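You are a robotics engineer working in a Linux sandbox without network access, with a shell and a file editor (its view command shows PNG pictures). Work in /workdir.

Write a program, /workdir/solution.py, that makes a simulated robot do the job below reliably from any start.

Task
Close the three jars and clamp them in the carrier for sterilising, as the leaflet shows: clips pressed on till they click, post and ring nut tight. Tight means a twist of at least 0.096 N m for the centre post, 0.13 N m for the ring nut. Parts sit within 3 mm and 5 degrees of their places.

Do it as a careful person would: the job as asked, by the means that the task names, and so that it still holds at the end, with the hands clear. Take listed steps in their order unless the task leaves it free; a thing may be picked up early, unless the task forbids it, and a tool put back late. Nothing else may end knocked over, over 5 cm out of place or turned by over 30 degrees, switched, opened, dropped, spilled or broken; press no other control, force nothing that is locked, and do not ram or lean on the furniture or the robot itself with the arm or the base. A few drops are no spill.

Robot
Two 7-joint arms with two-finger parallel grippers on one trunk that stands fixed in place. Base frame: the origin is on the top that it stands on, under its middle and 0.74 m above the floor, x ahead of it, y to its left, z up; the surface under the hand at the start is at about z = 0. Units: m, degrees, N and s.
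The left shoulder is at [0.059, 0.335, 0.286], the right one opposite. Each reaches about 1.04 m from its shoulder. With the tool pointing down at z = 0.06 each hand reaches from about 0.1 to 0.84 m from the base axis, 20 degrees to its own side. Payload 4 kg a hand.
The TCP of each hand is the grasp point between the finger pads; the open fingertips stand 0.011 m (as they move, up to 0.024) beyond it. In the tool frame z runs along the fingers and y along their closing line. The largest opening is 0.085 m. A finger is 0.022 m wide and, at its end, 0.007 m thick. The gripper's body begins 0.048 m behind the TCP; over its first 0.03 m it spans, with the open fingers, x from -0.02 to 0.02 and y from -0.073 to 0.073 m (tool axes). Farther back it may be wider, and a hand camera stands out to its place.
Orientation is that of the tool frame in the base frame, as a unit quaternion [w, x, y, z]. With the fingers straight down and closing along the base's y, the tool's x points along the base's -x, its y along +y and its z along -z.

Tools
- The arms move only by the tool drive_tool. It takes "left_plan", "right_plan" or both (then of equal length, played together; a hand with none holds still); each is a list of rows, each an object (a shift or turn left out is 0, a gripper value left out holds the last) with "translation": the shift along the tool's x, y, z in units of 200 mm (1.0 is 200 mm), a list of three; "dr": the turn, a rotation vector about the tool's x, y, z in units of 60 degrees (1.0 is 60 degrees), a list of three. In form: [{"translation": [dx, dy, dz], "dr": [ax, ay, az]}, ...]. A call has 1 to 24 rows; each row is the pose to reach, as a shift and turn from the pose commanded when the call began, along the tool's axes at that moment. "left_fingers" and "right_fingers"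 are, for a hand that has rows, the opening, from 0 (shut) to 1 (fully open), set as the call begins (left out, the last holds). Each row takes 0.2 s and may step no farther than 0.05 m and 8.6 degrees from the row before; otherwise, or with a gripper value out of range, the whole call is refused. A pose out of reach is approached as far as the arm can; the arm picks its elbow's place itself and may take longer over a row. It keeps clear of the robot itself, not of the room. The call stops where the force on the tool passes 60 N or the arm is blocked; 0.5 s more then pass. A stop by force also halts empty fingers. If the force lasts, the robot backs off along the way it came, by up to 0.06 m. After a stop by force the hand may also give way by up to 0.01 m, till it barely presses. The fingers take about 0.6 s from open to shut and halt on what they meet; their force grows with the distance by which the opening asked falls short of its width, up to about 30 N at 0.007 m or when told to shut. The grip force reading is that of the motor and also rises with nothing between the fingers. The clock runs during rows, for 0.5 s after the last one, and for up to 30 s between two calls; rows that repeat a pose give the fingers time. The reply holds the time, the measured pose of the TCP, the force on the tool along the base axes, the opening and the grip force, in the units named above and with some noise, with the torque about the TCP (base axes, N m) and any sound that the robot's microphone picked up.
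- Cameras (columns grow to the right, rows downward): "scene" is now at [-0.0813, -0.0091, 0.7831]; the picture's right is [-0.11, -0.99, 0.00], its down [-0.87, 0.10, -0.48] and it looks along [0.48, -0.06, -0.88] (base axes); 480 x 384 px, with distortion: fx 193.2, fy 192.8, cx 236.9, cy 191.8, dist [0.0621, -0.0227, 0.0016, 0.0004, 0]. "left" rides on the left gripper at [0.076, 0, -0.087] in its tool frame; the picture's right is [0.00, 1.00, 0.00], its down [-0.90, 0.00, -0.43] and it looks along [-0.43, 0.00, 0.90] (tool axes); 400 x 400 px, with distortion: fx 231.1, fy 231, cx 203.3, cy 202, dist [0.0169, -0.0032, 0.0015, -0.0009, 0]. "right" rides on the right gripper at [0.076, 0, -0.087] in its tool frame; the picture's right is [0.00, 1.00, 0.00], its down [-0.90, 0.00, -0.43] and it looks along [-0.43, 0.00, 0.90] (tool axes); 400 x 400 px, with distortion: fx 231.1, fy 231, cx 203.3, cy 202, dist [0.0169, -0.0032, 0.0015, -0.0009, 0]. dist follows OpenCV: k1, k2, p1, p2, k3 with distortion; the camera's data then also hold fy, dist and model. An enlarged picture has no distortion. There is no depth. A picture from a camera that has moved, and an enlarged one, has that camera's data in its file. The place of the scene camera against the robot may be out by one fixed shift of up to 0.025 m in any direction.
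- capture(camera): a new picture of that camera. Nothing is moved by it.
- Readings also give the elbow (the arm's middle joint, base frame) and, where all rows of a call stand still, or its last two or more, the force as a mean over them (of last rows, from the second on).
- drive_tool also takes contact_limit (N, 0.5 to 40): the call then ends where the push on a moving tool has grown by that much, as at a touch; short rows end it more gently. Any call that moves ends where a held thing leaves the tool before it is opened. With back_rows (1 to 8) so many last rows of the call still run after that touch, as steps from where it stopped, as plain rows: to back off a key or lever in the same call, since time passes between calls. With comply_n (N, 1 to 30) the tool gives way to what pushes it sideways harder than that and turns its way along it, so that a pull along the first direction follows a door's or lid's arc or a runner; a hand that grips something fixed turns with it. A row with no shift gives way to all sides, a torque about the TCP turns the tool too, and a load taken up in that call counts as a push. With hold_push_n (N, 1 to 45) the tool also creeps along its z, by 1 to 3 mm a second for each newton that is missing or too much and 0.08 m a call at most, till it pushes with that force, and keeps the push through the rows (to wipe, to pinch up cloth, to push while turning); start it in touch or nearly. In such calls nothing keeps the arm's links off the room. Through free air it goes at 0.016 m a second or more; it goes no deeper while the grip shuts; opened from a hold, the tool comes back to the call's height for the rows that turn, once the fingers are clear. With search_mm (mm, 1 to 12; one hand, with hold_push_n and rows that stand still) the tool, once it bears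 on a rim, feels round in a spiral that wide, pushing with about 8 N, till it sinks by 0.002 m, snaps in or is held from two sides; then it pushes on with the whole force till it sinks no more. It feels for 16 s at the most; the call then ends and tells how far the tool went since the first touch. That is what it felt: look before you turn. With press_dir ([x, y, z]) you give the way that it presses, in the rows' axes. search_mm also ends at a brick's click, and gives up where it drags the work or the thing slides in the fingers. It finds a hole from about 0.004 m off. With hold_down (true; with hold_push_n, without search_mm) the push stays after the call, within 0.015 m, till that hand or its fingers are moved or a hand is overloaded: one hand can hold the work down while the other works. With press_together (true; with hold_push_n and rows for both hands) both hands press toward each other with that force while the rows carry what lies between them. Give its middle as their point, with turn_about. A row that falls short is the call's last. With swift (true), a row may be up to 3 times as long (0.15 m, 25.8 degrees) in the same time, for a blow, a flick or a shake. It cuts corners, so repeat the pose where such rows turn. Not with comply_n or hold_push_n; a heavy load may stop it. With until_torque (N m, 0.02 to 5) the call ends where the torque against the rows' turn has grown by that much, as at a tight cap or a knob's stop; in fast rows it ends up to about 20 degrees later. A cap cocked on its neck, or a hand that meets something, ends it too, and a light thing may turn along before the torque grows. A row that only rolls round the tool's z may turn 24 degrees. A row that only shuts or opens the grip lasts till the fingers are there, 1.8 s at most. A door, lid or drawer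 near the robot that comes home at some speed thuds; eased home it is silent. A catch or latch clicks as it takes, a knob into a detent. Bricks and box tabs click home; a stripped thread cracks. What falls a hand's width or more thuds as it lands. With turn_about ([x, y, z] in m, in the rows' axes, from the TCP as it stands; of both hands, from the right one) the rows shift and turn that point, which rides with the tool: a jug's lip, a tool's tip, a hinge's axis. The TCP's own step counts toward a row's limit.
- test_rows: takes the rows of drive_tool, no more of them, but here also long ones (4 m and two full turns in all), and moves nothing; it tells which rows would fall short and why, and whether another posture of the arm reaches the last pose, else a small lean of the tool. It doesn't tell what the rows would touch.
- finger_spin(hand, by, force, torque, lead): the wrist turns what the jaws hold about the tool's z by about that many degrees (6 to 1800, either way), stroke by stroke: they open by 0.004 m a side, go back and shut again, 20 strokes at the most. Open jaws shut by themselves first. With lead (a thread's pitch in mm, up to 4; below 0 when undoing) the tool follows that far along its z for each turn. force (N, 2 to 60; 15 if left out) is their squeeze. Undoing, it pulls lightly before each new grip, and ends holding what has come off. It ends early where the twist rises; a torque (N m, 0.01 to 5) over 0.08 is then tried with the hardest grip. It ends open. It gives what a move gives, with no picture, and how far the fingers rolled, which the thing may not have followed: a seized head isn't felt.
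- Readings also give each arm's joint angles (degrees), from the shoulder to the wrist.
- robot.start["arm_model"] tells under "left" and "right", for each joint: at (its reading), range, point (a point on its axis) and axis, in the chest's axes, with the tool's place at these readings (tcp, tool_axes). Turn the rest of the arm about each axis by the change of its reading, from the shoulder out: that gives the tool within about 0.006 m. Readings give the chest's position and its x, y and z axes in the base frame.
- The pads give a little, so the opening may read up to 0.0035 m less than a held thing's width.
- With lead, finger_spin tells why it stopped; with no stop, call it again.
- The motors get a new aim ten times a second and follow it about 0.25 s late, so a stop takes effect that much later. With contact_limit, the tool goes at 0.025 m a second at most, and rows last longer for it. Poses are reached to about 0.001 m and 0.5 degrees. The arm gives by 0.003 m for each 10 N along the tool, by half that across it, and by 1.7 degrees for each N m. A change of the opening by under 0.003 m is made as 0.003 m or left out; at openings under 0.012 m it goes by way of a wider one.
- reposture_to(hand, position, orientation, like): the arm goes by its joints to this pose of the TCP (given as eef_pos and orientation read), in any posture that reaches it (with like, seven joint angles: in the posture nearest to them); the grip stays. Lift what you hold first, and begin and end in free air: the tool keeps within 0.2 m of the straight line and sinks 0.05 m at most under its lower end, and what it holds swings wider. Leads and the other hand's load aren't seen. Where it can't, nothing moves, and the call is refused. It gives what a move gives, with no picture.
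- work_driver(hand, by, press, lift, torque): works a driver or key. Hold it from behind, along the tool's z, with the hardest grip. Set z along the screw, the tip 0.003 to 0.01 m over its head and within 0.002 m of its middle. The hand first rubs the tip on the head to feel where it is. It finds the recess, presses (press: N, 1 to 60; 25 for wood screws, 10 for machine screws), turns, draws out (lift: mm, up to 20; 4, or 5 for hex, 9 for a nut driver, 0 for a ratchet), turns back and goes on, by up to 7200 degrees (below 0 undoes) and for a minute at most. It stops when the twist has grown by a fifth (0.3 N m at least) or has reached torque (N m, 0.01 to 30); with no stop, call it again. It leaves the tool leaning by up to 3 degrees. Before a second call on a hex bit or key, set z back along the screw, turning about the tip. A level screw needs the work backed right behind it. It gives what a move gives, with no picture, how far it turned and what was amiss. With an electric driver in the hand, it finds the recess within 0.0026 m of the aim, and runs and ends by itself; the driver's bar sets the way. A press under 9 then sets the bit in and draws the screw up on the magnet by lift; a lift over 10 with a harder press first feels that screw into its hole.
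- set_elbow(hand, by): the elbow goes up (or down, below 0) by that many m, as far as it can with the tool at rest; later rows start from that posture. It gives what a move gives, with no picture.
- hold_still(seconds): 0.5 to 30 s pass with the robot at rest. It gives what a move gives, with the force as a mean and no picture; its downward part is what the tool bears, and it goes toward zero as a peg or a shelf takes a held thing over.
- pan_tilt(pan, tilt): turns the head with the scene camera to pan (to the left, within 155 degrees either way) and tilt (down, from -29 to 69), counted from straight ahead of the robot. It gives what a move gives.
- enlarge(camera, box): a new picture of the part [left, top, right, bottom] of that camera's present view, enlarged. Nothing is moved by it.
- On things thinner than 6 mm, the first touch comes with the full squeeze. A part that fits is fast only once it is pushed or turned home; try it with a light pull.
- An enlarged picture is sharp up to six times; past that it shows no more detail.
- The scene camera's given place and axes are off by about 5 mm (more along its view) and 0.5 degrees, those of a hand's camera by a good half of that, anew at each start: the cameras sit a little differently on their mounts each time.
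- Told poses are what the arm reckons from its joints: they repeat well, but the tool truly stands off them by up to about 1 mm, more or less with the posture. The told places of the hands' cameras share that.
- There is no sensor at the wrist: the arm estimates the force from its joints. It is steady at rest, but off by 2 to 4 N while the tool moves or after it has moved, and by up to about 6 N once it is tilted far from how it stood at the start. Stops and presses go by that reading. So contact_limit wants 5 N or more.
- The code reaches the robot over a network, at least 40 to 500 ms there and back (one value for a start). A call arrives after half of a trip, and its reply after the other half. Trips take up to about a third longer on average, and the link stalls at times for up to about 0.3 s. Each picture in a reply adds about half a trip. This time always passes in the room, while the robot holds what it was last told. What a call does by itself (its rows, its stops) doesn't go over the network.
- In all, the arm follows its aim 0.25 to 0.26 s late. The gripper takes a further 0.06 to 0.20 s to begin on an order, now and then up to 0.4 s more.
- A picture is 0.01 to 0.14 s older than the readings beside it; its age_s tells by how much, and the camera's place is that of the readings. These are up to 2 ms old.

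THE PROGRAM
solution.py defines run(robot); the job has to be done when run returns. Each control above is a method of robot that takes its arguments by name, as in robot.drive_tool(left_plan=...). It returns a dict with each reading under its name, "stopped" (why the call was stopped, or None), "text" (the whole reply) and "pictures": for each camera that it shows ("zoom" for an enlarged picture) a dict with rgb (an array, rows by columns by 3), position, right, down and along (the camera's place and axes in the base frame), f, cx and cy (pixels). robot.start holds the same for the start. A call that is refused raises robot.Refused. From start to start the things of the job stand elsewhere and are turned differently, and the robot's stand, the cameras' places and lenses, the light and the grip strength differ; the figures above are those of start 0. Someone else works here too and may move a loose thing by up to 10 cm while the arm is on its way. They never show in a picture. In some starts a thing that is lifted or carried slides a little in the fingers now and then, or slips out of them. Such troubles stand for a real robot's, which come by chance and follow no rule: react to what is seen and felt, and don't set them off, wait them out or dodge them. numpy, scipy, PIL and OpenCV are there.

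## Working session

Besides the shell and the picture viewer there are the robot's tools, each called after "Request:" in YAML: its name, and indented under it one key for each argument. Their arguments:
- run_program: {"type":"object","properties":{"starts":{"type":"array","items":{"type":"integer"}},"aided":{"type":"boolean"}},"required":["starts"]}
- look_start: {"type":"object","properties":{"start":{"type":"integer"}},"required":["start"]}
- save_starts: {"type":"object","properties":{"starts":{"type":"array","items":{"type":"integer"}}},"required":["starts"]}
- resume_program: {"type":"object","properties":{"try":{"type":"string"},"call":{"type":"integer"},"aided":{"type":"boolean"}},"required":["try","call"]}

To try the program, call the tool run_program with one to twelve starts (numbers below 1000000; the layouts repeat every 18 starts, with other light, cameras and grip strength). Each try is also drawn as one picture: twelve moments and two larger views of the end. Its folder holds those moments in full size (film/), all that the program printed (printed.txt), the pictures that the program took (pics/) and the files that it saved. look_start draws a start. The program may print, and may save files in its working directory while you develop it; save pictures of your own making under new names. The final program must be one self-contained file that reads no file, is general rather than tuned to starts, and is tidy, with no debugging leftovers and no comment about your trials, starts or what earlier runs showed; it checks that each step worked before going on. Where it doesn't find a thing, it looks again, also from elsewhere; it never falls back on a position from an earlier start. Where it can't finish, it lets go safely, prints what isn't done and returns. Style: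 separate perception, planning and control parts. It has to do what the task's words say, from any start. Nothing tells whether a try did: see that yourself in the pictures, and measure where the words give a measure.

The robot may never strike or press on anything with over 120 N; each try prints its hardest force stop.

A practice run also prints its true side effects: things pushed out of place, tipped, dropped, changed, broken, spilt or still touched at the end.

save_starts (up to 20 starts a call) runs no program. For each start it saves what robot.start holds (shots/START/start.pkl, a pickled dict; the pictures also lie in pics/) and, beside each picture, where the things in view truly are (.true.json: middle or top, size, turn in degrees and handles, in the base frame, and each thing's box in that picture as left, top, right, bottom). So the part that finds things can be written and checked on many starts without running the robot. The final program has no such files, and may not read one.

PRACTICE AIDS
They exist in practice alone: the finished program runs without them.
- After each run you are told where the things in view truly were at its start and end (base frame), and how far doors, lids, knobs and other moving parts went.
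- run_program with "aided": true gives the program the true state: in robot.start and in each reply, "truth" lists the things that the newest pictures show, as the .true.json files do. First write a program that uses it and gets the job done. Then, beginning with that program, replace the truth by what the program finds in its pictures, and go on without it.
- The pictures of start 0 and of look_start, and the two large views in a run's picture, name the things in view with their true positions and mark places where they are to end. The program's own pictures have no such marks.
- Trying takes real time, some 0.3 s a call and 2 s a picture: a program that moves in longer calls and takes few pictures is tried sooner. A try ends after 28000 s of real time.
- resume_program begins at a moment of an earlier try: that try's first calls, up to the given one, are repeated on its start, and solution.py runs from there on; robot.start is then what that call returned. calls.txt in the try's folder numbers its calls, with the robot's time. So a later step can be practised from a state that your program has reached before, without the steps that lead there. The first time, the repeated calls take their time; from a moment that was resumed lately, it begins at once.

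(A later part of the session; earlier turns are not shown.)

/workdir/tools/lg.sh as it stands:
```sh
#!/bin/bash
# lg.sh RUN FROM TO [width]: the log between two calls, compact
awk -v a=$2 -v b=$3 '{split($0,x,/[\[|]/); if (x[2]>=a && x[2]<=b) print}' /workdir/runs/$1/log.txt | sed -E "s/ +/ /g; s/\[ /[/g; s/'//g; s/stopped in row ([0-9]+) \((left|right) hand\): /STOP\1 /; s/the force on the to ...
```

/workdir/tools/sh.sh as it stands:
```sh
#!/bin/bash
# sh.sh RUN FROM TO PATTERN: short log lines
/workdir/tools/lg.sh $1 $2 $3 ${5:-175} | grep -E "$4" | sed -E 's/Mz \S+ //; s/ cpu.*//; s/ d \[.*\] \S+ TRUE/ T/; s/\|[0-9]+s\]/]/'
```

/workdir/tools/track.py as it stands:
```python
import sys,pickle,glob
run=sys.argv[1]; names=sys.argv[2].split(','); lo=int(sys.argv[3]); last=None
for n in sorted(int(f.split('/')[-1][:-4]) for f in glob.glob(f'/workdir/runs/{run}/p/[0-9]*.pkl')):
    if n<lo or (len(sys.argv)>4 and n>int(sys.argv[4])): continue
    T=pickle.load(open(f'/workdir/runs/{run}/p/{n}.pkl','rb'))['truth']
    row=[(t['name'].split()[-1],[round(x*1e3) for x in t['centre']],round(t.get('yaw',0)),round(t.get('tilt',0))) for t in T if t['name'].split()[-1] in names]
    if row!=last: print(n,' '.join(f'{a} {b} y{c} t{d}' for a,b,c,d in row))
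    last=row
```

```bash
cd /workdir && cat src/50_arm.py; cat src/32_fit.py
```

```text
# ======================================================================================
# Control: one arm
# ======================================================================================

def read_pose(position, orientation):
    pose = shift(position)
    pose[:3, :3] = Rotation.from_quat(np.roll(orientation, -1)).as_matrix()
    return pose


class Link:
    """The connection to the robot; it keeps the newest readings and counts the clicks that were heard."""

    def __init__(self, robot):
        self.robot, self.readings, self.at_rest, self.clicks = robot, robot.start, True, 0

    def call(self, name, **arguments):
        try:
            reply = getattr(self.robot, name)(**arguments)
        except self.robot.Refused as refusal:
            raise Unreachable(f"{name} was refused: {refusal}") from refusal
        self.clicks += "snap" in reply["text"]
        if "left_eef_pos" in reply:
            self.readings, self.at_rest = reply, name == "hold_still"
        return reply

    def settle(self):
        """Lets the arms come fully to rest, so that the readings stay true."""
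        if not self.at_rest:
            self.call("hold_still", seconds=0.5)


class Arm:
    """Moves one arm. aim is the pose last commanded, tool the pose last measured."""

    MAX_ROWS = 24

    def __init__(self, link, side):
        self.link, self.side, self.sign = link, side, 1 if side == "left" else -1
        start = link.robot.start
        chest = frame(start["chest position"], *start["chest axes"][1:])
        self.kinematics = Kinematics(start["arm_model"][side], chest)
        self.aim = self.tool
        self.load = Load(FULL_OPENING)
        self.camera = Camera(start["pictures"][side], self.tool)
        self.router, self.resting, self.rest_posture = None, False, self.posture

    def reading(self, name):
        return np.array(self.link.readings[f"{self.side}_{name}"])

    @property
    def tool(self):
        return read_pose(self.reading("eef_pos"), self.reading("orientation"))

    @property
    def posture(self):
        return self.reading("joint angles")

    @property
    def opening(self):
        return float(self.reading("opening"))

    def holds(self, width):
        """Whether the fingers press on something of about this width."""
        return -4.5 * MM < self.opening - width < 3 * MM and self.reading("gripper_force") > 8

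    def drive(self, poses, opening=None, **options):
        """Runs through poses as rows, till the arm is stopped or falls short, and returns the last reply."""
        for first in range(0, len(poses), self.MAX_ROWS):
            batch = poses[first:first + self.MAX_ROWS]
            options[f"{self.side}_plan"] = [
                {"translation": (carry(inverse(self.aim), pose[:3, 3]) / 0.2).tolist(),
                 "dr": (turn_vector(self.aim, pose) / 60).tolist()} for pose in batch]
            if opening is not None:
                options[f"{self.side}_fingers"] = float(np.clip(opening / FULL_OPENING, 0, 1))
            reply = self.link.call("drive_tool", **options)
            self.aim = batch[-1]
            distance, angle = gap(self.aim, self.tool)
            if reply["stopped"] or "hold_push_n" in options or distance > 4 * MM or angle > 2:
                self.aim = self.tool
                break
        return reply

    def move(self, pose, step=0.04, settle=0, **options):
        return self.drive(list(line(self.aim, pose, step)) + [pose] * settle, **options)

    def stay(self, rows=2, **options):
        return self.drive([self.aim] * rows, **options)

    def wind(self, point, angle, step, lead=0.0, **options):
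        """Turns the tool clockwise round the vertical through a point, by step in each row, sinking by lead for each turn."""
        angles = np.linspace(0, angle, int(np.ceil(abs(angle) / step)) + 1)[1:]
        return self.drive([lifted(turned_about(self.aim, point, -Z, turned), -lead * turned / 360) for turned in angles], **options)

    def spin(self, angle, lead, **options):
        """Spins a round thing between the fingers; returns the angle and whether its twist ended that."""
        reply = self.link.call("finger_spin", hand=self.side, by=angle, force=20, lead=np.sign(angle) * lead / MM, **options)
        self.aim = self.tool
        return reply["fingers rolled"], bool(reply["stopped"])

    def swing(self, posture):
        """Goes to a posture by the joints, in stretches short enough to be taken as planned. Tells if it got there."""
        start = self.posture
        count = int(np.abs((posture - start) * [1, 1, 1, 1, 1, 1, 0.25]).max() / 35) + 1
        for between in np.linspace(start, posture, count + 1)[1:]:
            pose = self.kinematics.forward(between[None])[0][0]
            quaternion = np.roll(Rotation.from_matrix(pose[:3, :3]).as_quat(), 1)
            try:
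                reply = self.link.call("reposture_to", hand=self.side, position=pose[:3, 3].tolist(),
                                       orientation=quaternion.tolist(), like=between.tolist())
            except Unreachable:
                self.router.refused.append(between)
                return False
            self.aim = self.tool if reply["stopped"] else pose
            if reply["stopped"]:
                self.router.refused.append(between)
                raise Setback(f"the {self.side} arm was stopped: {reply['stopped']}")
            if np.abs(self.posture - between).max() > 20:
                return False
        return True

    def glide(self, path):
        """Goes along a path of poses, as long as the rest of it stays free. Tells if it got to the end."""
        while len(path):
            rows = self.router.sure_rows(path)
            if rows and (stopped := self.drive(path[:rows])["stopped"]):
                raise Setback(f"the {self.side} arm was stopped: {stopped}")
            if not rows or gap(self.aim, path[:rows][-1])[0] > 6 * MM:
                return False
            path = path[rows:]
        return True

    def travel(self, plan):
        """Follows the route that plan gives, and asks for a new one where the arm does not move as foreseen."""
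        for _ in range(4):
            route = plan()
            if not route:
                break
            if all(self.swing(where) if how == "joints" else self.glide(where) for how, where in route):
                return
        raise Unreachable(f"there is no free way for the {self.side} arm")

    def go(self, *legs, patience=40):
        """Goes to the first pose, in a posture from which the others can be reached in turn."""
        self.travel(lambda: self.router.route(legs, self.load, patience))

    def true_up(self, pose):
        """Takes out the small error with which the arm has come to rest."""
        self.link.settle()
        distance, angle = gap(pose, self.tool)
        if distance > 0.9 * MM or angle > 0.8:
            self.aim = self.tool
            self.move(pose, settle=1)

    def set_opening(self, opening):
        self.stay(1, opening=opening)
        self.load = Load(opening)

    def close_on(self, width):
        """Closes the fingers on something of this width, and tells whether they hold it."""
        self.stay(1, opening=max(width - 0.015, 0))
        return self.holds(width)

    def shoot(self, target, radius):
        """A picture of a ball round a point, from where the hand is."""
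        self.link.settle()
        reply = self.link.call("enlarge", camera=self.side, box=self.camera.window(self.tool, target, radius))
        return Picture(reply["pictures"]["zoom"], self.camera, self.tool, hand_solids(self.opening))

    def view(self, target, radius, height, **wishes):
        """Brings the camera to a good place for a picture of a ball round a point, and takes it."""
        poses = list(itertools.islice(view_poses(self, target, radius, height, **wishes), 6))
        ways = list(itertools.product((self.router.by_rows, self.router.by_joints), poses))
        self.travel(lambda: next(filter(None, (way([pose], self.load) for way, pose in ways)), None))
        return self.shoot(target, radius)


class Crew:
    """The two arms. One works while the other rests out of its way."""

    RESTS = {"left": shift(0.08, 0.42, 0.33) @ turn(Z, 150) @ DOWN, "right": shift(0.17, -0.26, 0.44) @ turn(Z, 180) @ DOWN}

    def __init__(self, link, board):
        self.arms = [Arm(link, side) for side in self.RESTS]
        self.space = Workspace(self.arms, board)
        for arm in self.arms:
            arm.router = Router(arm, self.space)

    def send_to_rest(self, arm):
        if not arm.resting:
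            arm.go(self.space.board @ self.RESTS[arm.side], patience=600)
            arm.resting, arm.rest_posture = True, arm.posture

    def call_on(self, arm):
        for other in self.arms:
            if other is not arm:
                self.send_to_rest(other)
        arm.resting = False
        return arm


# ======================================================================================
# Perception: fitting a part's edges to pictures
# ======================================================================================

ARM_ERROR = 0.6 * MM


def outline(edges, pose, eye):
    """The points and tangents of a part's edges as an eye sees them."""
    points, tangents = carry(pose, edges[..., :3]), edges[..., 3:6] @ np.swapaxes(pose[..., :3, :3], -1, -2)
    bulge, aside = edges[..., 6:], np.cross(tangents, points - eye)
    sine = np.clip(bulge / np.maximum(norm(aside), MM)[..., None], -0.5, 0.5)
    return points + bulge * (np.sqrt(1 - sine ** 2) * unit(aside) + sine * np.cross(tangents, unit(aside))), tangents


def visible_edges(kind, pose, picture, blockers=()):
    eye = picture.pose[:3, 3]
    points, tangents = outline(kind.edges, pose, eye)
    keep = picture.inside(picture.project(points)) & (norm(np.cross(tangents, unit(points - eye))) > 0.25)
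    for solids, place, reach in ((kind.opaque, pose, 2 * kind.radius), (picture.hand, picture.tool, 0.25),
                                 (blockers, np.eye(4), 0.2)):
        local = inverse(place)
        keep[keep] = ~hidden(carry(local, points[keep]), carry(local, eye), solids, reach)
    return kind.edges[keep]


class Trace:
    """A part's visible edges in one picture, matched to the edges that the picture shows.

    offset is how far the camera seems to have stood from its place; axes has its z along the line of sight.
    """

    def __init__(self, kind, pose, picture, blockers=()):
        self.picture, self.edges = picture, visible_edges(kind, pose, picture, blockers)
        self.offset = np.zeros(3)
        self.sight = carry(inverse(picture.pose), carry(pose, kind.middle))
        self.axes = frame(self.sight, Y, self.sight)[:3, :3]

    def project(self, pose):
        """Sets the edges' places and normals in the picture, and its pixels per metre there."""
        self.camera = self.picture.pose @ shift(self.offset)
        self.points, tangents = outline(self.edges, pose, self.camera[:3, 3])
        self.pixels = self.picture.project(self.points, self.camera)
        along = unit(self.picture.project(self.points + MM * tangents, self.camera) - self.pixels)
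        self.normals = np.c_[-along[:, 1], along[:, 0]]
        self.seen = (self.points - self.camera[:3, 3]) @ self.camera[:3, :3]
        self.scale = self.picture.f / np.maximum(self.seen[:, 2], 0.02)

    def match(self, pose, reach):
        """For each edge point the distance to the likeliest edge in the picture, and its weight."""
        self.project(pose)
        spread = max(reach * np.median(self.scale), 0.9)
        steps = np.arange(-int(2 * spread) - 2, int(2 * spread) + 3)
        strength = self.picture.contrast(self.pixels[:, None] + steps[:, None] * self.normals[:, None], self.normals)
        before, here, after = strength[:, :-2], strength[:, 1:-1], strength[:, 2:]
        places = steps[1:-1] + np.clip((after - before) / np.maximum(4 * here - 2 * before - 2 * after, 1e-6), -0.5, 0.5)
        weights = ((here > before) & (here >= after)) * here ** 2 / (here ** 2 + CLEAR_EDGE ** 2)
        weights = weights * np.exp(-0.5 * (places / spread) ** 2)
        best = np.arange(len(weights)), (weights * here ** 0.25).argmax(1)
        return places[best] / self.scale, weights[best]

    def levers(self, centre):
        """How the edges move along their normals as the part moves, and as the camera does."""
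        ray = self.seen[:, :2] / self.seen[:, 2:]
        push = np.c_[self.normals, -(self.normals * ray).sum(1)]
        world = push @ self.camera[:3, :3].T
        return np.c_[world, np.cross(self.points - centre, world)], -np.c_[push, np.cross(self.seen, push)]


def leeway(shifts, turns, axes=np.eye(4)):
    """The weights that tie a fit to its first guess, from the expected errors (mm, degrees) along some axes."""
    spread = np.r_[np.broadcast_to(shifts, 3) * MM, np.radians(np.broadcast_to(turns, 3))]
    return np.kron(np.eye(2), axes[:3, :3].T) / spread[:, None]


FREE = leeway(10, 15)
STANDING = leeway((10, 10, 0.01), (0.01, 0.01, 15))
NUDGED = leeway((2, 2, 1.5), (0.01, 0.01, 2))


class Fit:
    """The pose of a part that agrees best with some pictures. score is the share of its edges that show."""

    REACHES = (3 * MM, 1.5 * MM, 0.8 * MM, 0.4 * MM)

    def __init__(self, kind, guess, pictures, ties=FREE, reaches=REACHES, blockers=(), calibrate=False):
        self.kind, self.guess, self.pose, self.ties = kind, guess, guess, ties
        self.calibrate, self.traces = calibrate, []
        offsets = {}
        for reach in reaches:
            self.traces = [Trace(kind, self.pose, picture, blockers) for picture in pictures]
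            self.traces = [trace for trace in self.traces if len(trace.edges) > 5]
            for trace in self.traces:
                trace.offset = offsets.setdefault(trace.picture, trace.offset)
            for _ in range(3):
                self.improve(reach)
        weights = np.concatenate([trace.match(self.pose, 0.4 * MM)[1] for trace in self.traces] + [np.zeros(1)])
        self.score, self.support = weights.mean(), len(weights)

    def improve(self, reach):
        """One least-squares step for the pose, a small offset of each picture and perhaps the camera's error."""
        centre, count = carry(self.pose, self.kind.middle), 12 + 3 * len(self.traces)
        gone = np.r_[centre - carry(self.guess, self.kind.middle),
                     Rotation.from_matrix(self.pose[:3, :3] @ self.guess[:3, :3].T).as_rotvec()]
        rows, wanted = [np.c_[self.ties, np.zeros((6, count - 6))]], [-self.ties @ gone]
        mounting = leeway((2, 2, 3), 0.3) if self.calibrate else leeway(1e-4, 1e-4)
        error = self.traces[0].picture.camera.error if self.calibrate and self.traces else np.eye(4)
        rows.append(np.c_[np.zeros((6, 6)), mounting, np.zeros((6, count - 12))])
        wanted.append(-mounting @ np.r_[error[:3, 3], np.radians(turn_vector(np.eye(4), error))])
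        for index, trace in enumerate(self.traces):
            misses, weights = trace.match(self.pose, reach)
            weights = np.sqrt(weights * min(1, 30 / len(weights))) / (0.8 * reach)
            part, camera = trace.levers(centre)
            own = np.eye(count)[12 + 3 * index:15 + 3 * index]
            spread = np.hypot(ARM_ERROR if len(self.traces) > 1 else 1e-5, self.kind.doubt * norm(trace.sight) * Z)
            stay = trace.axes.T / spread[:, None]
            rows += [(np.c_[part, camera, np.zeros((len(part), count - 12))] + camera[:, :3] @ own) * weights[:, None],
                     stay @ own]
            wanted += [misses * weights, -stay @ trace.offset]
        rows, wanted = np.concatenate(rows), np.concatenate(wanted)
        step = np.linalg.solve(rows.T @ rows, rows.T @ wanted)
        self.pose = shift(centre) @ twist(step[:6]) @ shift(-centre) @ self.pose
        for trace, change in zip(self.traces, step[12:].reshape(-1, 3)):
            trace.offset += change
        if self.calibrate and self.traces:
            self.traces[0].picture.camera.error = error @ twist(step[6:12])
```

```bash
cd /workdir && tools/lg.sh 023_start1 636 652 190; echo; tools/lg.sh 023_start1 962 976 190; echo; tools/lg.sh 023_start3 655 672 190
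```

```text
[636|1008s] fit jar 0.38/506 c0.33 (433.3,-4.6,19.5|y-30.2 t0.0) d [-0.6 -0.4 0.8] 0.0 TRUE(432,-6,59|y167 t0 z19-99)
[637|1010s] . drive r 3 [432.4 -4.5 122.1] F [-0.4, 1.2, 1.5] Mz 0.04 o 0.0608 g 44.7 
[639|1011s] fit held_lid 0.64/522 c0.82 (433.3,-4.1,103.1|y60.0 t0.3) d [0. 0. -0.] 0.0 TRUE(433,-4,109|y34 t0 z102-117)
[639|1011s] fit held_lid 0.64/522 c0.82 (433.3,-4.1,103.2|y60.0 t0.2) d [0. 0. 0.] 0.2 TRUE(433,-4,109|y34 t0 z102-117)
[640|1013s] . drive r 2 [432.7 -4.8 123.4] F [0.5, 1.2, -1.0] Mz -0.05 o 0.0608 g 44.3 
[640|1013s] line_up (433.3,-4.6,91.7|y60.1 t0.0) cpu 0.7
[641|1014s] . drive r 7 {cl: 6.0} [432.9 -4.9 120.3] F [-0.5, 0.0, -0.3] Mz -0.01 o 0.0608 g 45.2 [STOP4 touch]
[641|1014s] lower 7.9 mm above cpu 0.0
[642|1015s] . drive r 2 [432.6 -4.7 123.1] F [-0.2, 0.8, -1.5] Mz -0.15 o 0.0608 g 44.8 
[643|1016s] . drive r 7 {cl: 6.0} [433.6 -5. 119.2] F [1.1, 1.8, -1.9] Mz -0.14 o 0.0608 g 44.5 [STOP4 touch]
[643|1016s] lower 6.8 mm above cpu 0.0
[644|1017s] . drive r 2 [431. -4.9 123.7] F [0.6, -1.0, -0.9] Mz -0.22 o 0.0608 g 44.6 
[645|1019s] . drive r 7 {cl: 6.0} [431. -5. 116.4] F [0.9, -1.7, 2.0] Mz -0.03 o 0.0608 g 44.9 [STOP5 touch]
[645|1019s] lower 4.0 mm above cpu 0.0
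[646|1020s] . drive r 5 {cl: 15} [432.1 -4.5 112.8] F [-3.3, -2.6, 14.7] Mz 0.12 o 0.0608 g 44.6 
[646|1020s] lower SETBACK the lid finds nothing to rest on
[646|1020s] CLEAR HAND <run_path>.Setback: the lid finds nothing to rest on
[647|1022s] . drive r 3 {cl: 20} [433. -5.1 134.9] F [0.3, 1.5, -1.2] Mz -0.24 o 0.0608 g 44.5 
[649|1023s] fit held_lid 0.61/522 c0.93 (433.6,-4.7,115.0|y59.7 t0.7) d [-0. 0. -0.] 0.0 TRUE(434,-5,122|y34 t0 z114-129)
[649|1023s] fit held_lid 0.61/522 c0.93 (433.6,-4.7,115.0|y59.7 t0.6) d [-0. -0. -0.] 0.1 TRUE(434,-5,122|y34 t0 z114-129)
[650|1027s] . drive r 14 [457. -206.3 50.2] F [1.8, -0.7, 0.6] Mz -0.02 o 0.0608 g 44.8 
[652|1028s] fit held_lid 0.57/522 c1.01 (458.0,-206.6,30.6|y1.5 t0.4) d [0. 0. -0.] 0.0 TRUE(458,-207,37|y-24 t0 z29-45)
[652|1028s] fit held_lid 0.58/522 c1.01 (458.0,-206.6,30.6|y1.5 t0.5) d [-0. 0.1 -0.1] 0.0 TRUE(458,-207,37|y-24 t0 z29-45)

[963|1495s] view left cpu 0.5
[963|1495s] identify clip 0.76 c1.07 (247.2,94.2,17.2|y86.6 t88.6) mid [267.1 93. 17.6] TRUE(267,93,17|y86 t90 z10-24) [957, 960, 963]
[963|1495s] next_move left clip (247.2,94.2,17.0|y86.6 t90.0) w68/0 pitch 45->45 DOWN (265.2,94.3,10.0|y150.0 t0.0) cost 280 cpu 2.7
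[964|1500s] . drive l 1 {fingers: 0.941} [317. -55.9 206.9] F [0.7, -0.7, 0.4] Mz -0.08 o 0.0804 g 0.0 
[965|1503s] . drive l 11 [302. 91.8 85.8] F [0.7, 1.1, 0.0] Mz 0.04 o 0.0804 g 0.1 
[967|1504s] fit clip 0.76/290 c1.05 (247.4,94.3,17.4|y86.4 t90.0) d [0.3 0. 0.4] 0.2 TRUE(267,93,17|y86 t90 z10-24)
[968|1508s] . drive l 7 {cl: 8} [269.5 93.5 31.9] F [0.6, -0.8, 0.4] Mz -0.05 o 0.0804 g 0.0 
[970|1510s] . drive l 2 [271. 92.9 31.2] F [0.5, -0.4, 1.8] Mz -0.1 o 0.0804 g 0.1 
[971|1511s] . drive l 1 {fingers: 0.624} [271.9 92.4 32.5] F [0.8, -2.1, 5.1] Mz -0.05 o 0.0536 g 1.6 
[972|1512s] . drive l 1 {fingers: 0.941} [271.9 92.4 31.4] F [-0.1, -1.7, 2.1] Mz -0.09 o 0.0804 g 0.0 
[973|1513s] . drive l 3 [304.3 90.6 63.3] F [-0.6, 2.8, 1.0] Mz 0.32 o 0.0804 g 0.1 
[973|1513s] pick SETBACK the fingers did not close on the clip
[973|1513s] CLEAR HAND <run_path>.Setback: the fingers did not close on the clip
[974|1516s] . drive l 6 [306.9 70.4 165.9] F [-0.3, 0.1, -0.5] Mz -0.15 o 0.0804 g 0.1 
[976|1517s] view left cpu 0.7

[655|1199s] . drive r 4 [283.7 -288.1 58.5] F [0.4, 2.2, 0.1] Mz 0.12 o 0.0607 g 39.0 
[657|1200s] fit held_lid 0.56/525 c1.04 (279.8,-288.0,35.4|y5.1 t0.3) d [0. 0. -0.] 0.0 TRUE(281,-288,42|y-176 t0 z34-49)
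[657|1200s] fit held_lid 0.56/525 c1.03 (279.8,-288.0,35.3|y5.1 t0.2) d [-0. 0. -0.1] 0.1 TRUE(281,-288,42|y-176 t0 z34-49)
[657|1200s] pick cpu 0.6
[658|1203s] . drive r 8 [437.9 -158.5 139. ] F [0.2, 1.6, 0.3] Mz 0.11 o 0.0607 g 39.0 
[660|1204s] fit held_lid 0.54/525 c0.94 (434.1,-157.5,116.4|y-15.2 t0.3) d [0. 0. -0.] 0.0 TRUE(435,-158,123|y163 t0 z115-130)
[660|1204s] fit held_lid 0.54/525 c0.94 (434.0,-157.5,116.3|y-15.2 t0.3) d [-0.1 0. -0.1] 0.1 TRUE(435,-158,123|y163 t0 z115-130)
[661|1204s] fit jar 0.47/511 c0.58 (435.2,-155.1,20.9|y89.4 t0.0) d [0.5 1.8 2.2] 0.0 TRUE(432,-153,59|y-23 t0 z19-99)
[662|1206s] . drive r 3 [438.2 -157.3 127.5] F [-0.2, 0.8, 3.4] Mz 0.0 o 0.0607 g 38.8 
[664|1207s] fit held_lid 0.56/525 c0.95 (434.7,-155.8,104.7|y-15.2 t0.3) d [0. 0. -0.] 0.0 TRUE(436,-156,111|y163 t0 z103-119)
[664|1207s] fit held_lid 0.56/525 c0.97 (434.6,-155.8,104.6|y-15.2 t0.2) d [-0.1 0. -0.1] 0.1 TRUE(436,-156,111|y163 t0 z103-119)
[665|1209s] . drive r 2 [438.3 -156.4 126.5] F [-0.5, 0.5, 3.5] Mz 0.0 o 0.0607 g 38.8 
[665|1209s] line_up (435.2,-155.1,91.7|y-15.0 t0.0) cpu 0.6
[666|1210s] . drive r 7 {cl: 6.0} [439.4 -156. 119.7] F [1.0, 2.2, 1.9] Mz 0.18 o 0.0607 g 38.3 [STOP6 touch]
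[666|1210s] lower 3.8 mm above cpu 0.0
[667|1212s] . drive r 4 {cl: 15} [439.5 -155.9 119.7] F [1.8, 1.3, 2.2] Mz 0.14 o 0.0607 g 39.0 [STOP4 touch]
[667|1212s] lower 3.8 mm above cpu 0.0
[667|1212s] CLEAR HAND <run_path>.Setback: the lid does not come down on its seal
[668|1214s] . drive r 3 {cl: 20} [438.4 -155.5 149.5] F [0.4, 0.7, 0.5] Mz -0.09 o 0.0607 g 38.8 
[670|1215s] fit held_lid 0.30/525 c0.14 (434.7,-154.1,126.1|y-14.8 t0.3) d [-0. 0. 0.] 0.0 TRUE(436,-155,133|y164 t7 z122-144)
[670|1215s] fit held_lid 0.53/525 c0.91 (433.9,-153.8,126.2|y-14.8 t7.1) d [0.1 0. 0. ] 6.8 TRUE(436,-155,133|y164 t7 z122-144)
[670|1215s] SLID lid [-0.1 -0. 0. ] [0.2 6.8 -0. ]
[671|1218s] . drive r 8 [280.1 -289. 55.8] F [1.7, 2.6, 1.8] Mz 0.11 o 0.0607 g 38.8 
```

```bash
cd /workdir && tools/sh.sh 023_start1 960 1010 "identify|next_move|fingers|SETBACK" 190; python3 tools/track.py 023_start1 clip 963 985; echo; tools/sh.sh 023_start3 745 790 "identify|next_move|fingers|SETBACK|fit clip" 190;  echo; tools/sh.sh 023_start8 675 715 "identify|next_move|fingers|SETBACK|fit clip" 190
```

```text
[963] identify clip 0.76 c1.07 (247.2,94.2,17.2|y86.6 t88.6) mid [267.1 93. 17.6] TRUE(267,93,17|y86 t90 z10-24) [957, 960, 963]
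[963] next_move left clip (247.2,94.2,17.0|y86.6 t90.0) w68/0 pitch 45->45 DOWN (265.2,94.3,10.0|y150.0 t0.0) cost 280
[964] . drive l 1 {fingers: 0.941} [317. -55.9 206.9] F [0.7, -0.7, 0.4] o 0.0804 g 0.0 
[971] . drive l 1 {fingers: 0.624} [271.9 92.4 32.5] F [0.8, -2.1, 5.1] o 0.0536 g 1.6 
[972] . drive l 1 {fingers: 0.941} [271.9 92.4 31.4] F [-0.1, -1.7, 2.1] o 0.0804 g 0.0 
[973] pick SETBACK the fingers did not close on the clip
[973] CLEAR HAND <run_path>.Setback: the fingers did not close on the clip
[982] identify clip 0.12 c0.13 (251.0,86.1,28.1|y179.2 t19.1) mid [256.4 89.8 47. ] TRUE(358,98,17|y80 t90 z10-24) [976, 979, 982]
[1001] identify clip 0.74 c1.09 (338.8,100.8,17.0|y79.9 t88.9) mid [358.4 97.2 17.4] TRUE(358,98,17|y80 t90 z10-24) [993, 997, 1001]
[1001] next_move left clip (338.8,100.8,17.0|y79.9 t90.0) w14/0 pitch 0->0 DOWN (345.3,136.2,17.0|y84.3 t90.0) cost 465
[1002] . drive l 1 {fingers: 0.306} [251.3 35.7 221.4] F [-0.9, 1.7, -0.9] o 0.0256 g 0.0 
[1008] . drive l 1 {fingers: 0.0} [371.1 94.9 35.6] F [0.6, 0.2, -0.9] o 0.014 g 44.7 
963 clip [267, 93, 17] y86 t90 clip [350, -55, 102] y90 t0 clip [434, -5, 102] y90 t0
976 clip [358, 98, 17] y80 t90 clip [350, -55, 102] y90 t0 clip [434, -5, 102] y90 t0

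[752] identify clip 0.71 c0.94 (374.4,-314.5,16.4|y-155.7 t89.8) mid [366.2 -296.3 16.5] TRUE(365,-295,17|y-156 t90 z10-24) [740, 743, 752]
[752] next_move right clip (374.4,-314.5,17.0|y-155.7 t90.0) w68/0 pitch 45->45 DOWN (364.9,-376.8,10.0|y-60.0 t0.0) cost 352
[753] . drive r 1 {fingers: 0.941} [243.7 -163.7 187.5] F [0.2, -0.2, -0.5] o 0.0799 g 0.1 
[762] fit clip 0.55/291 c0.68 (374.1,-312.8,16.7|y-155.9 t90.0) T(365,-295,17|y-156 t90 z10-24)
[765] . drive r 1 {fingers: 0.624} [364.3 -290.5 31.6] F [3.2, -0.1, 0.6] o 0.0533 g 0.0 
[766] . drive r 1 {fingers: 0.941} [364.2 -290.5 31.6] F [3.3, -0.2, 0.5] o 0.0799 g 0.0 
[767] pick SETBACK the fingers did not close on the clip
[767] CLEAR HAND <run_path>.Setback: the fingers did not close on the clip
[779] identify clip 0.19 c0.17 (396.9,-298.1,53.7|y125.4 t94.0) mid [379.6 -308. 52.3] TRUE(325,-378,17|y-154 t90 z10-24) [772, 776, 779]

[679] identify clip 0.76 c1.02 (372.0,-263.8,17.4|y-157.1 t89.6) mid [364.2 -245.4 17.6] TRUE(364,-246,17|y-157 t90 z10-24) [673, 676, 679]
[679] next_move right clip (372.0,-263.8,17.0|y-157.1 t90.0) w68/0 pitch 45->45 DOWN (365.0,-245.2,10.0|y-120.0 t0.0) cost 461
[680] . drive r 1 {fingers: 0.941} [514.2 -296.8 207.6] F [-3.0, 3.0, 1.5] o 0.0801 g 0.0 
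[688] fit clip 0.76/290 c0.99 (371.4,-263.8,17.6|y-156.9 t90.0) T(364,-246,17|y-157 t90 z10-24)
[692] . drive r 1 {fingers: 0.624} [362.1 -240.9 31.9] F [-4.1, 2.7, -0.9] o 0.0533 g 0.7 
[693] . drive r 1 {fingers: 0.941} [362. -241.1 30.9] F [-3.4, 2.4, -2.9] o 0.0801 g 0.1 
[694] pick SETBACK the fingers did not close on the clip
[694] CLEAR HAND <run_path>.Setback: the fingers did not close on the clip
[703] identify clip 0.18 c0.19 (343.7,-212.2,17.2|y20.4 t83.8) mid [350.7 -230.8 19.4] TRUE(408,-197,17|y-163 t90 z10-24) [697, 700, 703]
```

```bash
cd /workdir && tools/lg.sh 023_start3 868 889 190; echo; tools/lg.sh 023_start6 934 947 190; tools/sh.sh 023_start6 947 990 "identify|next_move|SETBACK" 190; echo; tools/lg.sh 023_start10 760 768 190
```

```text
[868|1615s] . drive r 1 {fingers: 0.035} [365.6 -297.1 63. ] F [-0.8, -0.1, 2.3] Mz -0.01 o 0.018 g 38.9 
[870|1616s] fit clip 0.75/223 c1.13 (365.1,-296.3,10.1|y60.0 t0.0) d [-0.1 0.9 0.1] 0.0 TRUE(366,-297,30|y-120 t0 z10-50)
[870|1616s] fit held_clip 0.78/223 c1.15 (365.4,-296.6,9.8|y60.2 t1.3) d [0.1 0.1 -0.2] 1.3 TRUE(366,-297,30|y-120 t0 z10-50)
[870|1616s] measure_hold hold (-0.8,-0.4,53.0|y-90.0 t179.9) seen (-0.4,-0.2,53.2|y-90.2 t178.6) cpu 0.2
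[871|1619s] . drive r 4 [365.5 -297.4 87.7] F [-1.1, 0.2, -1.2] Mz -0.11 o 0.018 g 39.0 
[873|1620s] fit held_clip 0.79/225 c1.18 (365.3,-296.9,34.5|y60.2 t1.3) d [-0. 0. 0.] 0.0 TRUE(366,-298,55|y-120 t0 z35-75)
[873|1620s] fit held_clip 0.79/227 c1.18 (365.4,-296.9,34.7|y60.1 t1.2) d [0. -0. 0.2] 0.2 TRUE(366,-298,55|y-120 t0 z35-75)
[873|1620s] pick cpu 0.6
[874|1624s] . drive r 13 [434.2 -55.7 176. ] F [0.8, 0.6, -0.7] Mz 0.06 o 0.018 g 39.0 
[876|1625s] fit held_clip 0.35/225 c0.21 (434.1,-55.4,122.6|y90.1 t1.5) d [-0. 0. 0.] 0.0 TRUE(435,-56,137|y-90 t0 z117-157)
[876|1625s] fit held_clip 0.76/233 c0.90 (434.5,-55.3,117.6|y90.0 t1.5) d [0.3 0.1 -5. ] 0.2 TRUE(435,-56,137|y-90 t0 z117-157)
[876|1625s] SLID clip [0.3 -0.1 5. ] [-0.1 -0.2 -0.1]
[877|1625s] fit jar 0.60/363 c0.06 (433.1,-56.3,19.8|y-29.9 t0.0) d [-0.8 -1. 1.1] 0.0 TRUE(434,-56,59|y69 t0 z19-99)
[878|1627s] . drive r 2 [433.4 -57.3 168.8] F [0.7, 0.1, 3.4] Mz -0.01 o 0.018 g 38.4 
[880|1628s] fit held_clip 0.75/233 c0.82 (433.6,-56.9,110.6|y90.0 t1.5) d [-0. -0. 0.] 0.0 TRUE(434,-57,130|y-90 t0 z110-150)
[880|1628s] fit held_clip 0.75/233 c0.80 (433.8,-57.0,110.5|y90.1 t1.9) d [0. -0. -0.] 0.4 TRUE(434,-57,130|y-90 t0 z110-150)
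[880|1628s] fit held_clip 0.75/233 c0.80 (433.8,-57.0,110.5|y90.1 t1.9) d [0. -0. 4.9] 0.4 TRUE(434,-57,130|y-90 t0 z110-150)
[880|1628s] fit held_clip 0.75/233 c0.83 (433.7,-56.9,110.5|y90.1 t2.0) d [0. -0. 9.9] 0.4 TRUE(434,-57,130|y-90 t0 z110-150)
[880|1628s] fit held_clip 0.35/239 c0.33 (434.2,-57.1,97.0|y90.2 t1.9) d [0.5 -0.1 1.4] 0.5 TRUE(434,-57,130|y-90 t0 z110-150)
[880|1628s] fit held_clip 0.33/254 c0.37 (434.8,-56.7,89.5|y90.0 t3.4) d [0.5 0. -1.1] 2.0 TRUE(434,-57,130|y-90 t0 z110-150)
[880|1628s] fit held_clip 0.23/103 c0.23 (408.8,-56.9,117.0|y90.6 t24.6) d [-0.4 0.1 1.2] 2.1 TRUE(434,-57,130|y-90 t0 z110-150)
[880|1628s] fit held_clip 0.48/206 c0.67 (425.3,-57.0,108.2|y90.5 t8.9) d [3.3 -0. -3.6] 1.7 TRUE(434,-57,130|y-90 t0 z110-150)
[880|1628s] fit held_clip 0.44/251 c0.44 (443.1,-57.6,113.9|y89.5 t14.5) d [-2.9 -0.2 1.9] 1.8 TRUE(434,-57,130|y-90 t0 z110-150)
[880|1628s] fit held_clip 0.26/285 c0.22 (454.7,-56.8,109.8|y90.0 t22.4) d [-1.5 0.1 -5.5] 3.1 TRUE(434,-57,130|y-90 t0 z110-150)
[880|1628s] line_up (433.1,-56.3,81.7|y89.8 t0.0) cpu 1.4
[881|1632s] . drive r 13 {cl: 6.0} [433.1 -57.4 142.6] F [-0.3, -0.1, 1.4] Mz 0.12 o 0.018 g 38.5 [STOP12 touch]
[881|1632s] lower 2.9 mm above cpu 0.0
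[882|1634s] . drive r 6 {hold_push_n: 15} [433.7 -57.1 142.1] F [-4.0, -2.3, 16.2] Mz 0.1 o 0.018 g 38.3 
[883|1636s] . drive r 6 {hold_push_n: 25} [434. -56.9 141.6] F [-3.5, -1.3, 22.9] Mz -0.03 o 0.018 g 39.2 
[884|1638s] . drive r 6 {hold_push_n: 35} [435.5 -56.7 137.3] F [-4.7, -5.1, 34.9] Mz 0.12 o 0.018 g 38.7 
[885|1640s] . drive r 6 {hold_push_n: 45} [436.5 -55.5 136. ] F [-6.9, -4.9, 43.7] Mz -0.06 o 0.018 g 38.8 
[885|1640s] CLEAR HAND <run_path>.Setback: the clip does not click
[886|1642s] . drive r 3 {cl: 20} [434.1 -57.4 141.1] F [0.0, 0.7, -0.6] Mz 0.04 o 0.018 g 38.8 
[888|1643s] fit held_clip 0.23/208 c0.17 (434.3,-56.9,82.7|y90.0 t1.5) d [0. 0. -0.] 0.0 TRUE(433,-57,108|y-90 t4 z87-129)
[888|1643s] fit held_clip 0.71/200 c0.91 (431.2,-57.4,90.2|y89.9 t3.3) d [-1.4 -0.3 7.5] 4.7 TRUE(433,-57,108|y-90 t4 z87-129)
[888|1643s] SLID clip [-1.4 0.3 -7.5] [4.6 0.6 -0.3]
[889|1647s] . drive r 14 [364.8 -295.9 81.4] F [-1.7, 0.5, -1.1] Mz 0.06 o 0.018 g 38.5 

[934|1548s] . drive l 13 [404.4 -56.2 192.7] F [-0.8, 2.0, -3.6] Mz 0.0 o 0.0279 g 38.3 
[936|1549s] fit held_holder 0.79/214 c1.08 (403.4,-55.8,165.4|y59.4 t0.4) d [-0. 0. 0.] 0.0 TRUE(410,-45,172|y149 t0 z163-180)
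[936|1549s] fit held_holder 0.79/213 c0.88 (403.4,-55.8,165.4|y59.4 t0.4) d [-0. 0.1 0. ] 0.1 TRUE(410,-45,172|y149 t0 z163-180)
[937|1549s] fit post 0.78/78 c0.58 (405.9,-54.5,24.7|y45.1 t0.0) d [1.4 0.8 0.4] 0.0 TRUE(405,-55,87|y-43 t0 z25-150)
[938|1551s] . drive l 3 [406. -56.4 181. ] F [-0.1, 1.8, -3.7] Mz 0.0 o 0.0279 g 38.4 
[940|1552s] fit held_holder 0.79/214 c1.10 (405.3,-55.9,153.7|y59.4 t0.4) d [0. 0. 0.] 0.0 TRUE(412,-45,160|y149 t0 z152-169)
[940|1552s] fit held_holder 0.79/214 c1.09 (405.2,-55.9,153.7|y59.4 t0.5) d [-0. 0. 0.] 0.1 TRUE(412,-45,160|y149 t0 z152-169)
[941|1553s] . drive l 2 [406.1 -55. 181.9] F [-0.6, 1.4, -3.9] Mz -0.01 o 0.0279 g 38.9 
[941|1553s] line_up (405.9,-54.5,122.8|y59.4 t0.0) cpu 0.8
[942|1556s] . drive l 13 {cl: 6.0} [406.1 -54.5 152.7] F [0.7, 1.0, -0.4] Mz -0.06 o 0.0279 g 38.8 [STOP12 touch]
[942|1556s] lower 0.6 mm above cpu 0.0
[943|1557s] . drive l 1 {fingers: 0.471} [406.1 -54.6 152.6] F [0.9, 0.5, -0.9] Mz -0.06 o 0.0399 g 0.2 
[944|1559s] . drive l 3 [406.2 -54.3 198. ] F [-0.5, -1.6, -4.6] Mz -0.04 o 0.0399 g 0.2 
[944|1559s] check_seat
[946|1560s] fit holder 0.72/299 c0.92 (405.5,-54.0,124.0|y55.3 t0.6) d [-0.3 0.4 1.2] 4.2 TRUE(413,-44,131|y145 t0 z123-139)
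[946|1560s] CLEAR HAND <run_path>.Setback: the holder does not lie as it should
[947|1562s] . drive l 4 [480.3 -48.5 299.5] F [-0.7, -0.5, -1.8] Mz -0.19 o 0.0399 g 0.1 
[956] identify holder 0.65 c1.06 (405.2,-54.1,123.3|y55.1 t0.3) mid [405.3 -54.1 131.4] TRUE(413,-44,131|y145 t0 z123-139) [949, 952, 956]
[956] next_move left holder (405.3,-54.1,123.3|y55.0 t0.0) w28/0 pitch 0->0 SEAT (405.9,-54.5,122.8|y59.4 t0.0) cost 34
[981] next_move left nut (250.5,-44.7,10.0|y89.8 t0.0) w6/0 pitch 25->25 DOWN (465.1,135.5,10.0|y120.0 t0.0) cost 164

[760|1260s] . drive r 4 [270.9 -130.3 66.8] F [-0.7, 2.3, -2.8] Mz 0.23 o 0.028 g 43.5 
[762|1261s] fit held_holder 0.83/190 c1.18 (264.8,-131.3,35.2|y-0.1 t0.3) d [0. -0. -0.] 0.0 TRUE(278,-131,43|y90 t0 z35-51)
[762|1261s] fit held_holder 0.83/191 c1.23 (264.7,-131.3,35.0|y-0.1 t0.2) d [-0.1 -0. -0.2] 0.2 TRUE(278,-131,43|y90 t0 z35-51)
[762|1261s] pick cpu 0.7
[763|1263s] . drive r 4 [271.8 -130.4 207.1] F [-1.6, 2.0, -2.4] Mz 0.04 o 0.028 g 43.8 
[764|1265s] . drive r 9 [407.3 -49.6 195.3] F [0.0, 1.0, 0.4] Mz 0.09 o 0.028 g 43.7 
[766|1266s] fit held_holder 0.77/190 c1.18 (404.5,-55.3,164.1|y59.9 t0.6) d [0. -0. -0.] 0.0 TRUE(411,-44,172|y150 t0 z164-181)
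[766|1266s] fit held_holder 0.79/187 c1.20 (404.5,-55.4,164.1|y59.9 t0.7) d [0.1 -0. -0. ] 0.1 TRUE(411,-44,172|y150 t0 z164-181)
[767|1266s] fit post 0.00/1 c0.00 (404.9,-55.1,24.3|y45.1 t0.0) d [0. 0. 0.] 0.0 TRUE(405,-55,87|y-37 t0 z25-150)
[767|1266s] line_up SETBACK the carrier is not where it was
[767|1266s] CLEAR HAND <run_path>.Setback: the carrier is not where it was
[768|1269s] . drive r 3 {cl: 20} [407.5 -49.9 226. ] F [-1.4, 1.1, -1.5] Mz 0.16 o 0.028 g 43.8 
```

```bash
cd /workdir && ls runs/023_start3 | head -30; for r in 1 2 3 4 5 6 8 10; do echo "== $r"; grep -E "hold_push_n" -B1 runs/023_start$r/log.txt | grep -E "hold_push|lower" | sed -E "s/ +/ /g; s/'//g; s/\. drive//; s/cpu.*//; s/hold_push_n/P/; s/Mz.* g / g /" | cut -c1-120 | tr '\n' ';' | sed -E 's/\[[ 0-9]+\|[ 0-9]+s\] lower/\nlower/g' | cut -c1-330; echo; done; python3 tools/track.py 023_start3 lid,seal,jar 880 888
```

```text
calls.txt
film
film.png
log.txt
moves.pkl
o
p
pics
printed.txt
solution.py
state1041.pkl
state1150.pkl
state1176.pkl
state1298.pkl
state386.pkl
state416.pkl
state445.pkl
state471.pkl
state505.pkl
state531.pkl
state558.pkl
state589.pkl
state618.pkl
state644.pkl
state712.pkl
state933.pkl
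== 1

lower 1.6 mm above ;[823|1261s]  r 6 {P: 15} [434.1 -4.9 135.8] F [-1.0, -4.1, 14.3]  g 44.9 [heard: snap];
lower 1.3 mm above ;[918|1415s]  r 6 {P: 15} [350.7 -54.6 135.9] F [-3.9, -1.7, 15.3]  g 45.1 ;[919|1417s]  r 6 {P: 25} [350.2 -54.6 135. ] F [-5.2, -3.0, 25.2]  g 45.3 [heard: snap];
lower 1.4 mm above ;[1083|1691s]  l 6 {P: 15} [ 433.9 -102.9 136.4] F [-1.1, 1.3, 14.6]  g 45.1 ;[1084|1692s]  l 6 {P: 25} [ 434.4 -103.7 135.1] F [-1.8, 2.7, 25.7]  g 44.6 [heard: snap];

== 2

lower 1.0 mm above ;[611|970s]  r 6 {P: 15} [432.3 -7. 135.5] F [0.3, -1.6, 14.1]  g 44.6 ;[612|972s]  r 6 {P: 25} [433. -6.4 134.7] F [-2.4, -3.8, 24.8]  g 44.9 [heard: snap];
lower 1.0 mm above ;[735|1183s]  r 6 {P: 15} [349. -54.9 136.2] F [-1.2, -1.9, 14.1]  g 44.6 ;[736|1185s]  r 6 {P: 25} [349.1 -54.6 135.2] F [-3.9, -3.5, 24.5]  g 44.7 [heard: snap];
lower 1.7 mm above ;[862|1403s]  r 6 {P: 15} [ 432.6 -102.1 140.4] F [-2.1, -2.5, 15.2]  g 44.3 ;[863|1405s]  r 6 {P: 25} [ 433.2 -101.7 140.3] F [-3.6, -3.9, 24.0]  g 44.8 ;[864|1407s]  r 6 {P: 35} [ 434.1 -101.9 134. ] F [-4.3, -5.6, 33.3]  g 45.0 [heard: snap];

== 3

lower 2.9 mm above ;[882|1634s]  r 6 {P: 15} [433.7 -57.1 142.1] F [-4.0, -2.3, 16.2]  g 38.3 ;[883|1636s]  r 6 {P: 25} [434. -56.9 141.6] F [-3.5, -1.3, 22.9]  g 39.2 ;[884|1638s]  r 6 {P: 35} [435.5 -56.7 137.3] F [-4.7, -5.1, 34.9]  g 38.7 ;[885|1640s]  r 6 {P: 45} [436.5 -55.5 136. ] F [-6.9, -4.9, 43.7]  g 38.8 ;
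lower 1.9 mm above ;[927|1703s]  r 6 {P: 15} [433. -57.1 136.2] F [-2.0, -1.2, 13.7]  g 39.1 ;[928|1705s]  r 6 {P: 25} [433.5 -57.2 135.2] F [-3.2, -2.7, 25.0]  g 38.6 [heard: snap];
lower 1.6 mm above ;[1036|1896s]  r 6 {P: 15} [ 348.7 -104.9 135.3] F [-2.4, -0.3, 14.2]  g 38.8 [heard: snap];
lower 1.9 mm above ;[1144|2096s]  l 6 {P: 15} [ 433.8 -154.3 136.6] F [0.0, 1.1, 15.3]  g 38.5 ;[1145|2097s]  l 6 {P: 25} [ 434. -154.6 135.5] F [-0.6, 3.7, 24.8]  g 38.7 [heard: snap];

== 4

lower 1.2 mm above ;[779|1278s]  r 6 {P: 15} [384. -6.1 136.3] F [-4.0, -1.3, 14.5]  g 30.5 ;[780|1280s]  r 6 {P: 25} [383.8 -6.2 135.3] F [-5.4, -3.4, 23.7]  g 30.0 [heard: snap];
lower 1.3 mm above ;[888|1462s]  r 6 {P: 15} [300.9 -54.5 136.4] F [-2.6, -1.5, 14.0]  g 30.2 ;[889|1464s]  r 6 {P: 25} [301.1 -54.6 136.4] F [-4.3, -2.9, 24.2]  g 29.6 ;[890|1466s]  r 6 {P: 35} [301.3 -54.3 133.7] F [-6.6, -4.6, 34.6]  g 29.6 [heard: snap];
lower 1.1 mm above ;[993|1652s]  l 6 {P: 15} [ 383. -104.6 136.1] F [-0.3, 4.6, 14.5]  g 30.1 ;[994|1654s]  l 6 {P: 25} [ 383.3 -104.6 134.9] F [-2.1, 8.4, 24.1]  g 29.7 [heard: snap];

== 5

lower 1.3 mm above ;[675|1174s]  r 6 {P: 15} [384.7 -6. 136.2] F [-3.9, -1.1, 14.8]  g 38.7 ;[676|1176s]  r 6 {P: 25} [384.2 -5.6 135.1] F [-5.3, -3.6, 23.5]  g 39.0 [heard: snap];
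lower 1.4 mm above ;[776|1378s]  r 6 {P: 15} [299.7 -55. 135.4] F [-2.2, -1.4, 14.4]  g 38.7 [heard: snap];
lower 1.4 mm above ;[891|1589s]  l 6 {P: 15} [ 385.6 -103.4 136.3] F [-1.7, 3.3, 16.1]  g 39.1 ;[892|1591s]  l 6 {P: 25} [ 385.5 -104.1 136.1] F [-4.7, 4.7, 24.2]  g 38.7 ;[893|1593s]  l 6 {P: 35} [ 385.2 -104.4 133.5] F [-6.3, 6.8, 33.4]  g 38.9 [heard: snap];

== 6

lower 1.6 mm above ;[725|1221s]  r 6 {P: 15} [435.4 -6.3 135.5] F [-3.2, -2.9, 13.1]  g 39.1 [heard: snap];
lower 1.7 mm above ;[822|1368s]  r 6 {P: 15} [351.4 -53.2 136.2] F [-2.6, -3.2, 14.1]  g 38.8 ;[823|1370s]  r 6 {P: 25} [351.6 -53. 136.1] F [-4.6, -4.8, 25.0]  g 39.0 ;[824|1372s]  r 6 {P: 35} [351.4 -53.5 134.2] F [-6.8, -6.9, 34.6]  g 39.1 [heard: snap];
lower 1.4 mm above ;[915|1522s]  l 6 {P: 15} [ 434.1 -103.9 134.7] F [-3.2, 3.1, 14.7]  g 38.1 [heard: snap];

== 8

lower 1.3 mm above ;[811|1346s]  r 6 {P: 15} [434.4 -6.1 134.5] F [-4.8, -1.5, 13.6]  g 36.5 [heard: snap];
lower 1.5 mm above ;[923|1516s]  r 6 {P: 15} [349.8 -54.6 135.4] F [-3.9, 0.3, 13.8]  g 36.7 [heard: snap];
lower 1.3 mm above ;[995|1625s]  r 6 {P: 15} [ 433.5 -102.1 136.3] F [-6.0, -0.1, 15.0]  g 36.5 ;[996|1626s]  r 6 {P: 25} [ 433.8 -102. 136.1] F [-7.9, -0.8, 24.7]  g 37.0 ;[997|1628s]  r 6 {P: 35} [ 434.4 -102.1 134. ] F [-10.6, -4.6, 36.6]  g 37.0 [heard: snap];

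== 10

lower 1.5 mm above ;[608|1038s]  r 6 {P: 15} [433.9 -6.5 136.2] F [-2.7, -0.8, 16.6]  g 43.9 ;[609|1040s]  r 6 {P: 25} [434.5 -6.4 135.1] F [-4.7, -4.2, 25.6]  g 44.6 [heard: snap];
lower 1.4 mm above ;[681|1150s]  r 6 {P: 15} [351.1 -54.5 136.1] F [-1.7, -1.5, 15.0]  g 43.8 ;[682|1152s]  r 6 {P: 25} [351. -54.6 135.2] F [-4.7, -4.2, 24.8]  g 43.1 [heard: snap];
lower 1.4 mm above ;[744|1239s]  r 6 {P: 15} [ 434.7 -101.7 136.5] F [-3.9, -1.3, 14.5]  g 43.6 ;[745|1241s]  r 6 {P: 25} [ 434.7 -101.8 135.7] F [-5.5, -3.6, 25.1]  g 43.7 [heard: snap];

880 jar [433, -154, 59] y-23 t0 seal [435, -157, 91] y30 t0 lid [434, -154, 100] y-150 t0 jar [350, -105, 59] y55 t0 seal [347, -105, 91] y-90 t0 lid [350, -106, 100] y-51 t0 jar [434, -56, 59] y69 t0 seal [436, -53, 93] y150 t4 lid [436, -55, 102] y-72 t4
888 jar [433, -154, 59] y-23 t0 seal [435, -157, 91] y30 t0 lid [434, -154, 100] y-150 t0 jar [350, -105, 59] y55 t0 seal [347, -105, 91] y-90 t0 lid [350, -106, 100] y-51 t0 jar [434, -57, 59] y69 t0 seal [435, -54, 93] y150 t4 lid [435, -56, 102] y-72 t4
```

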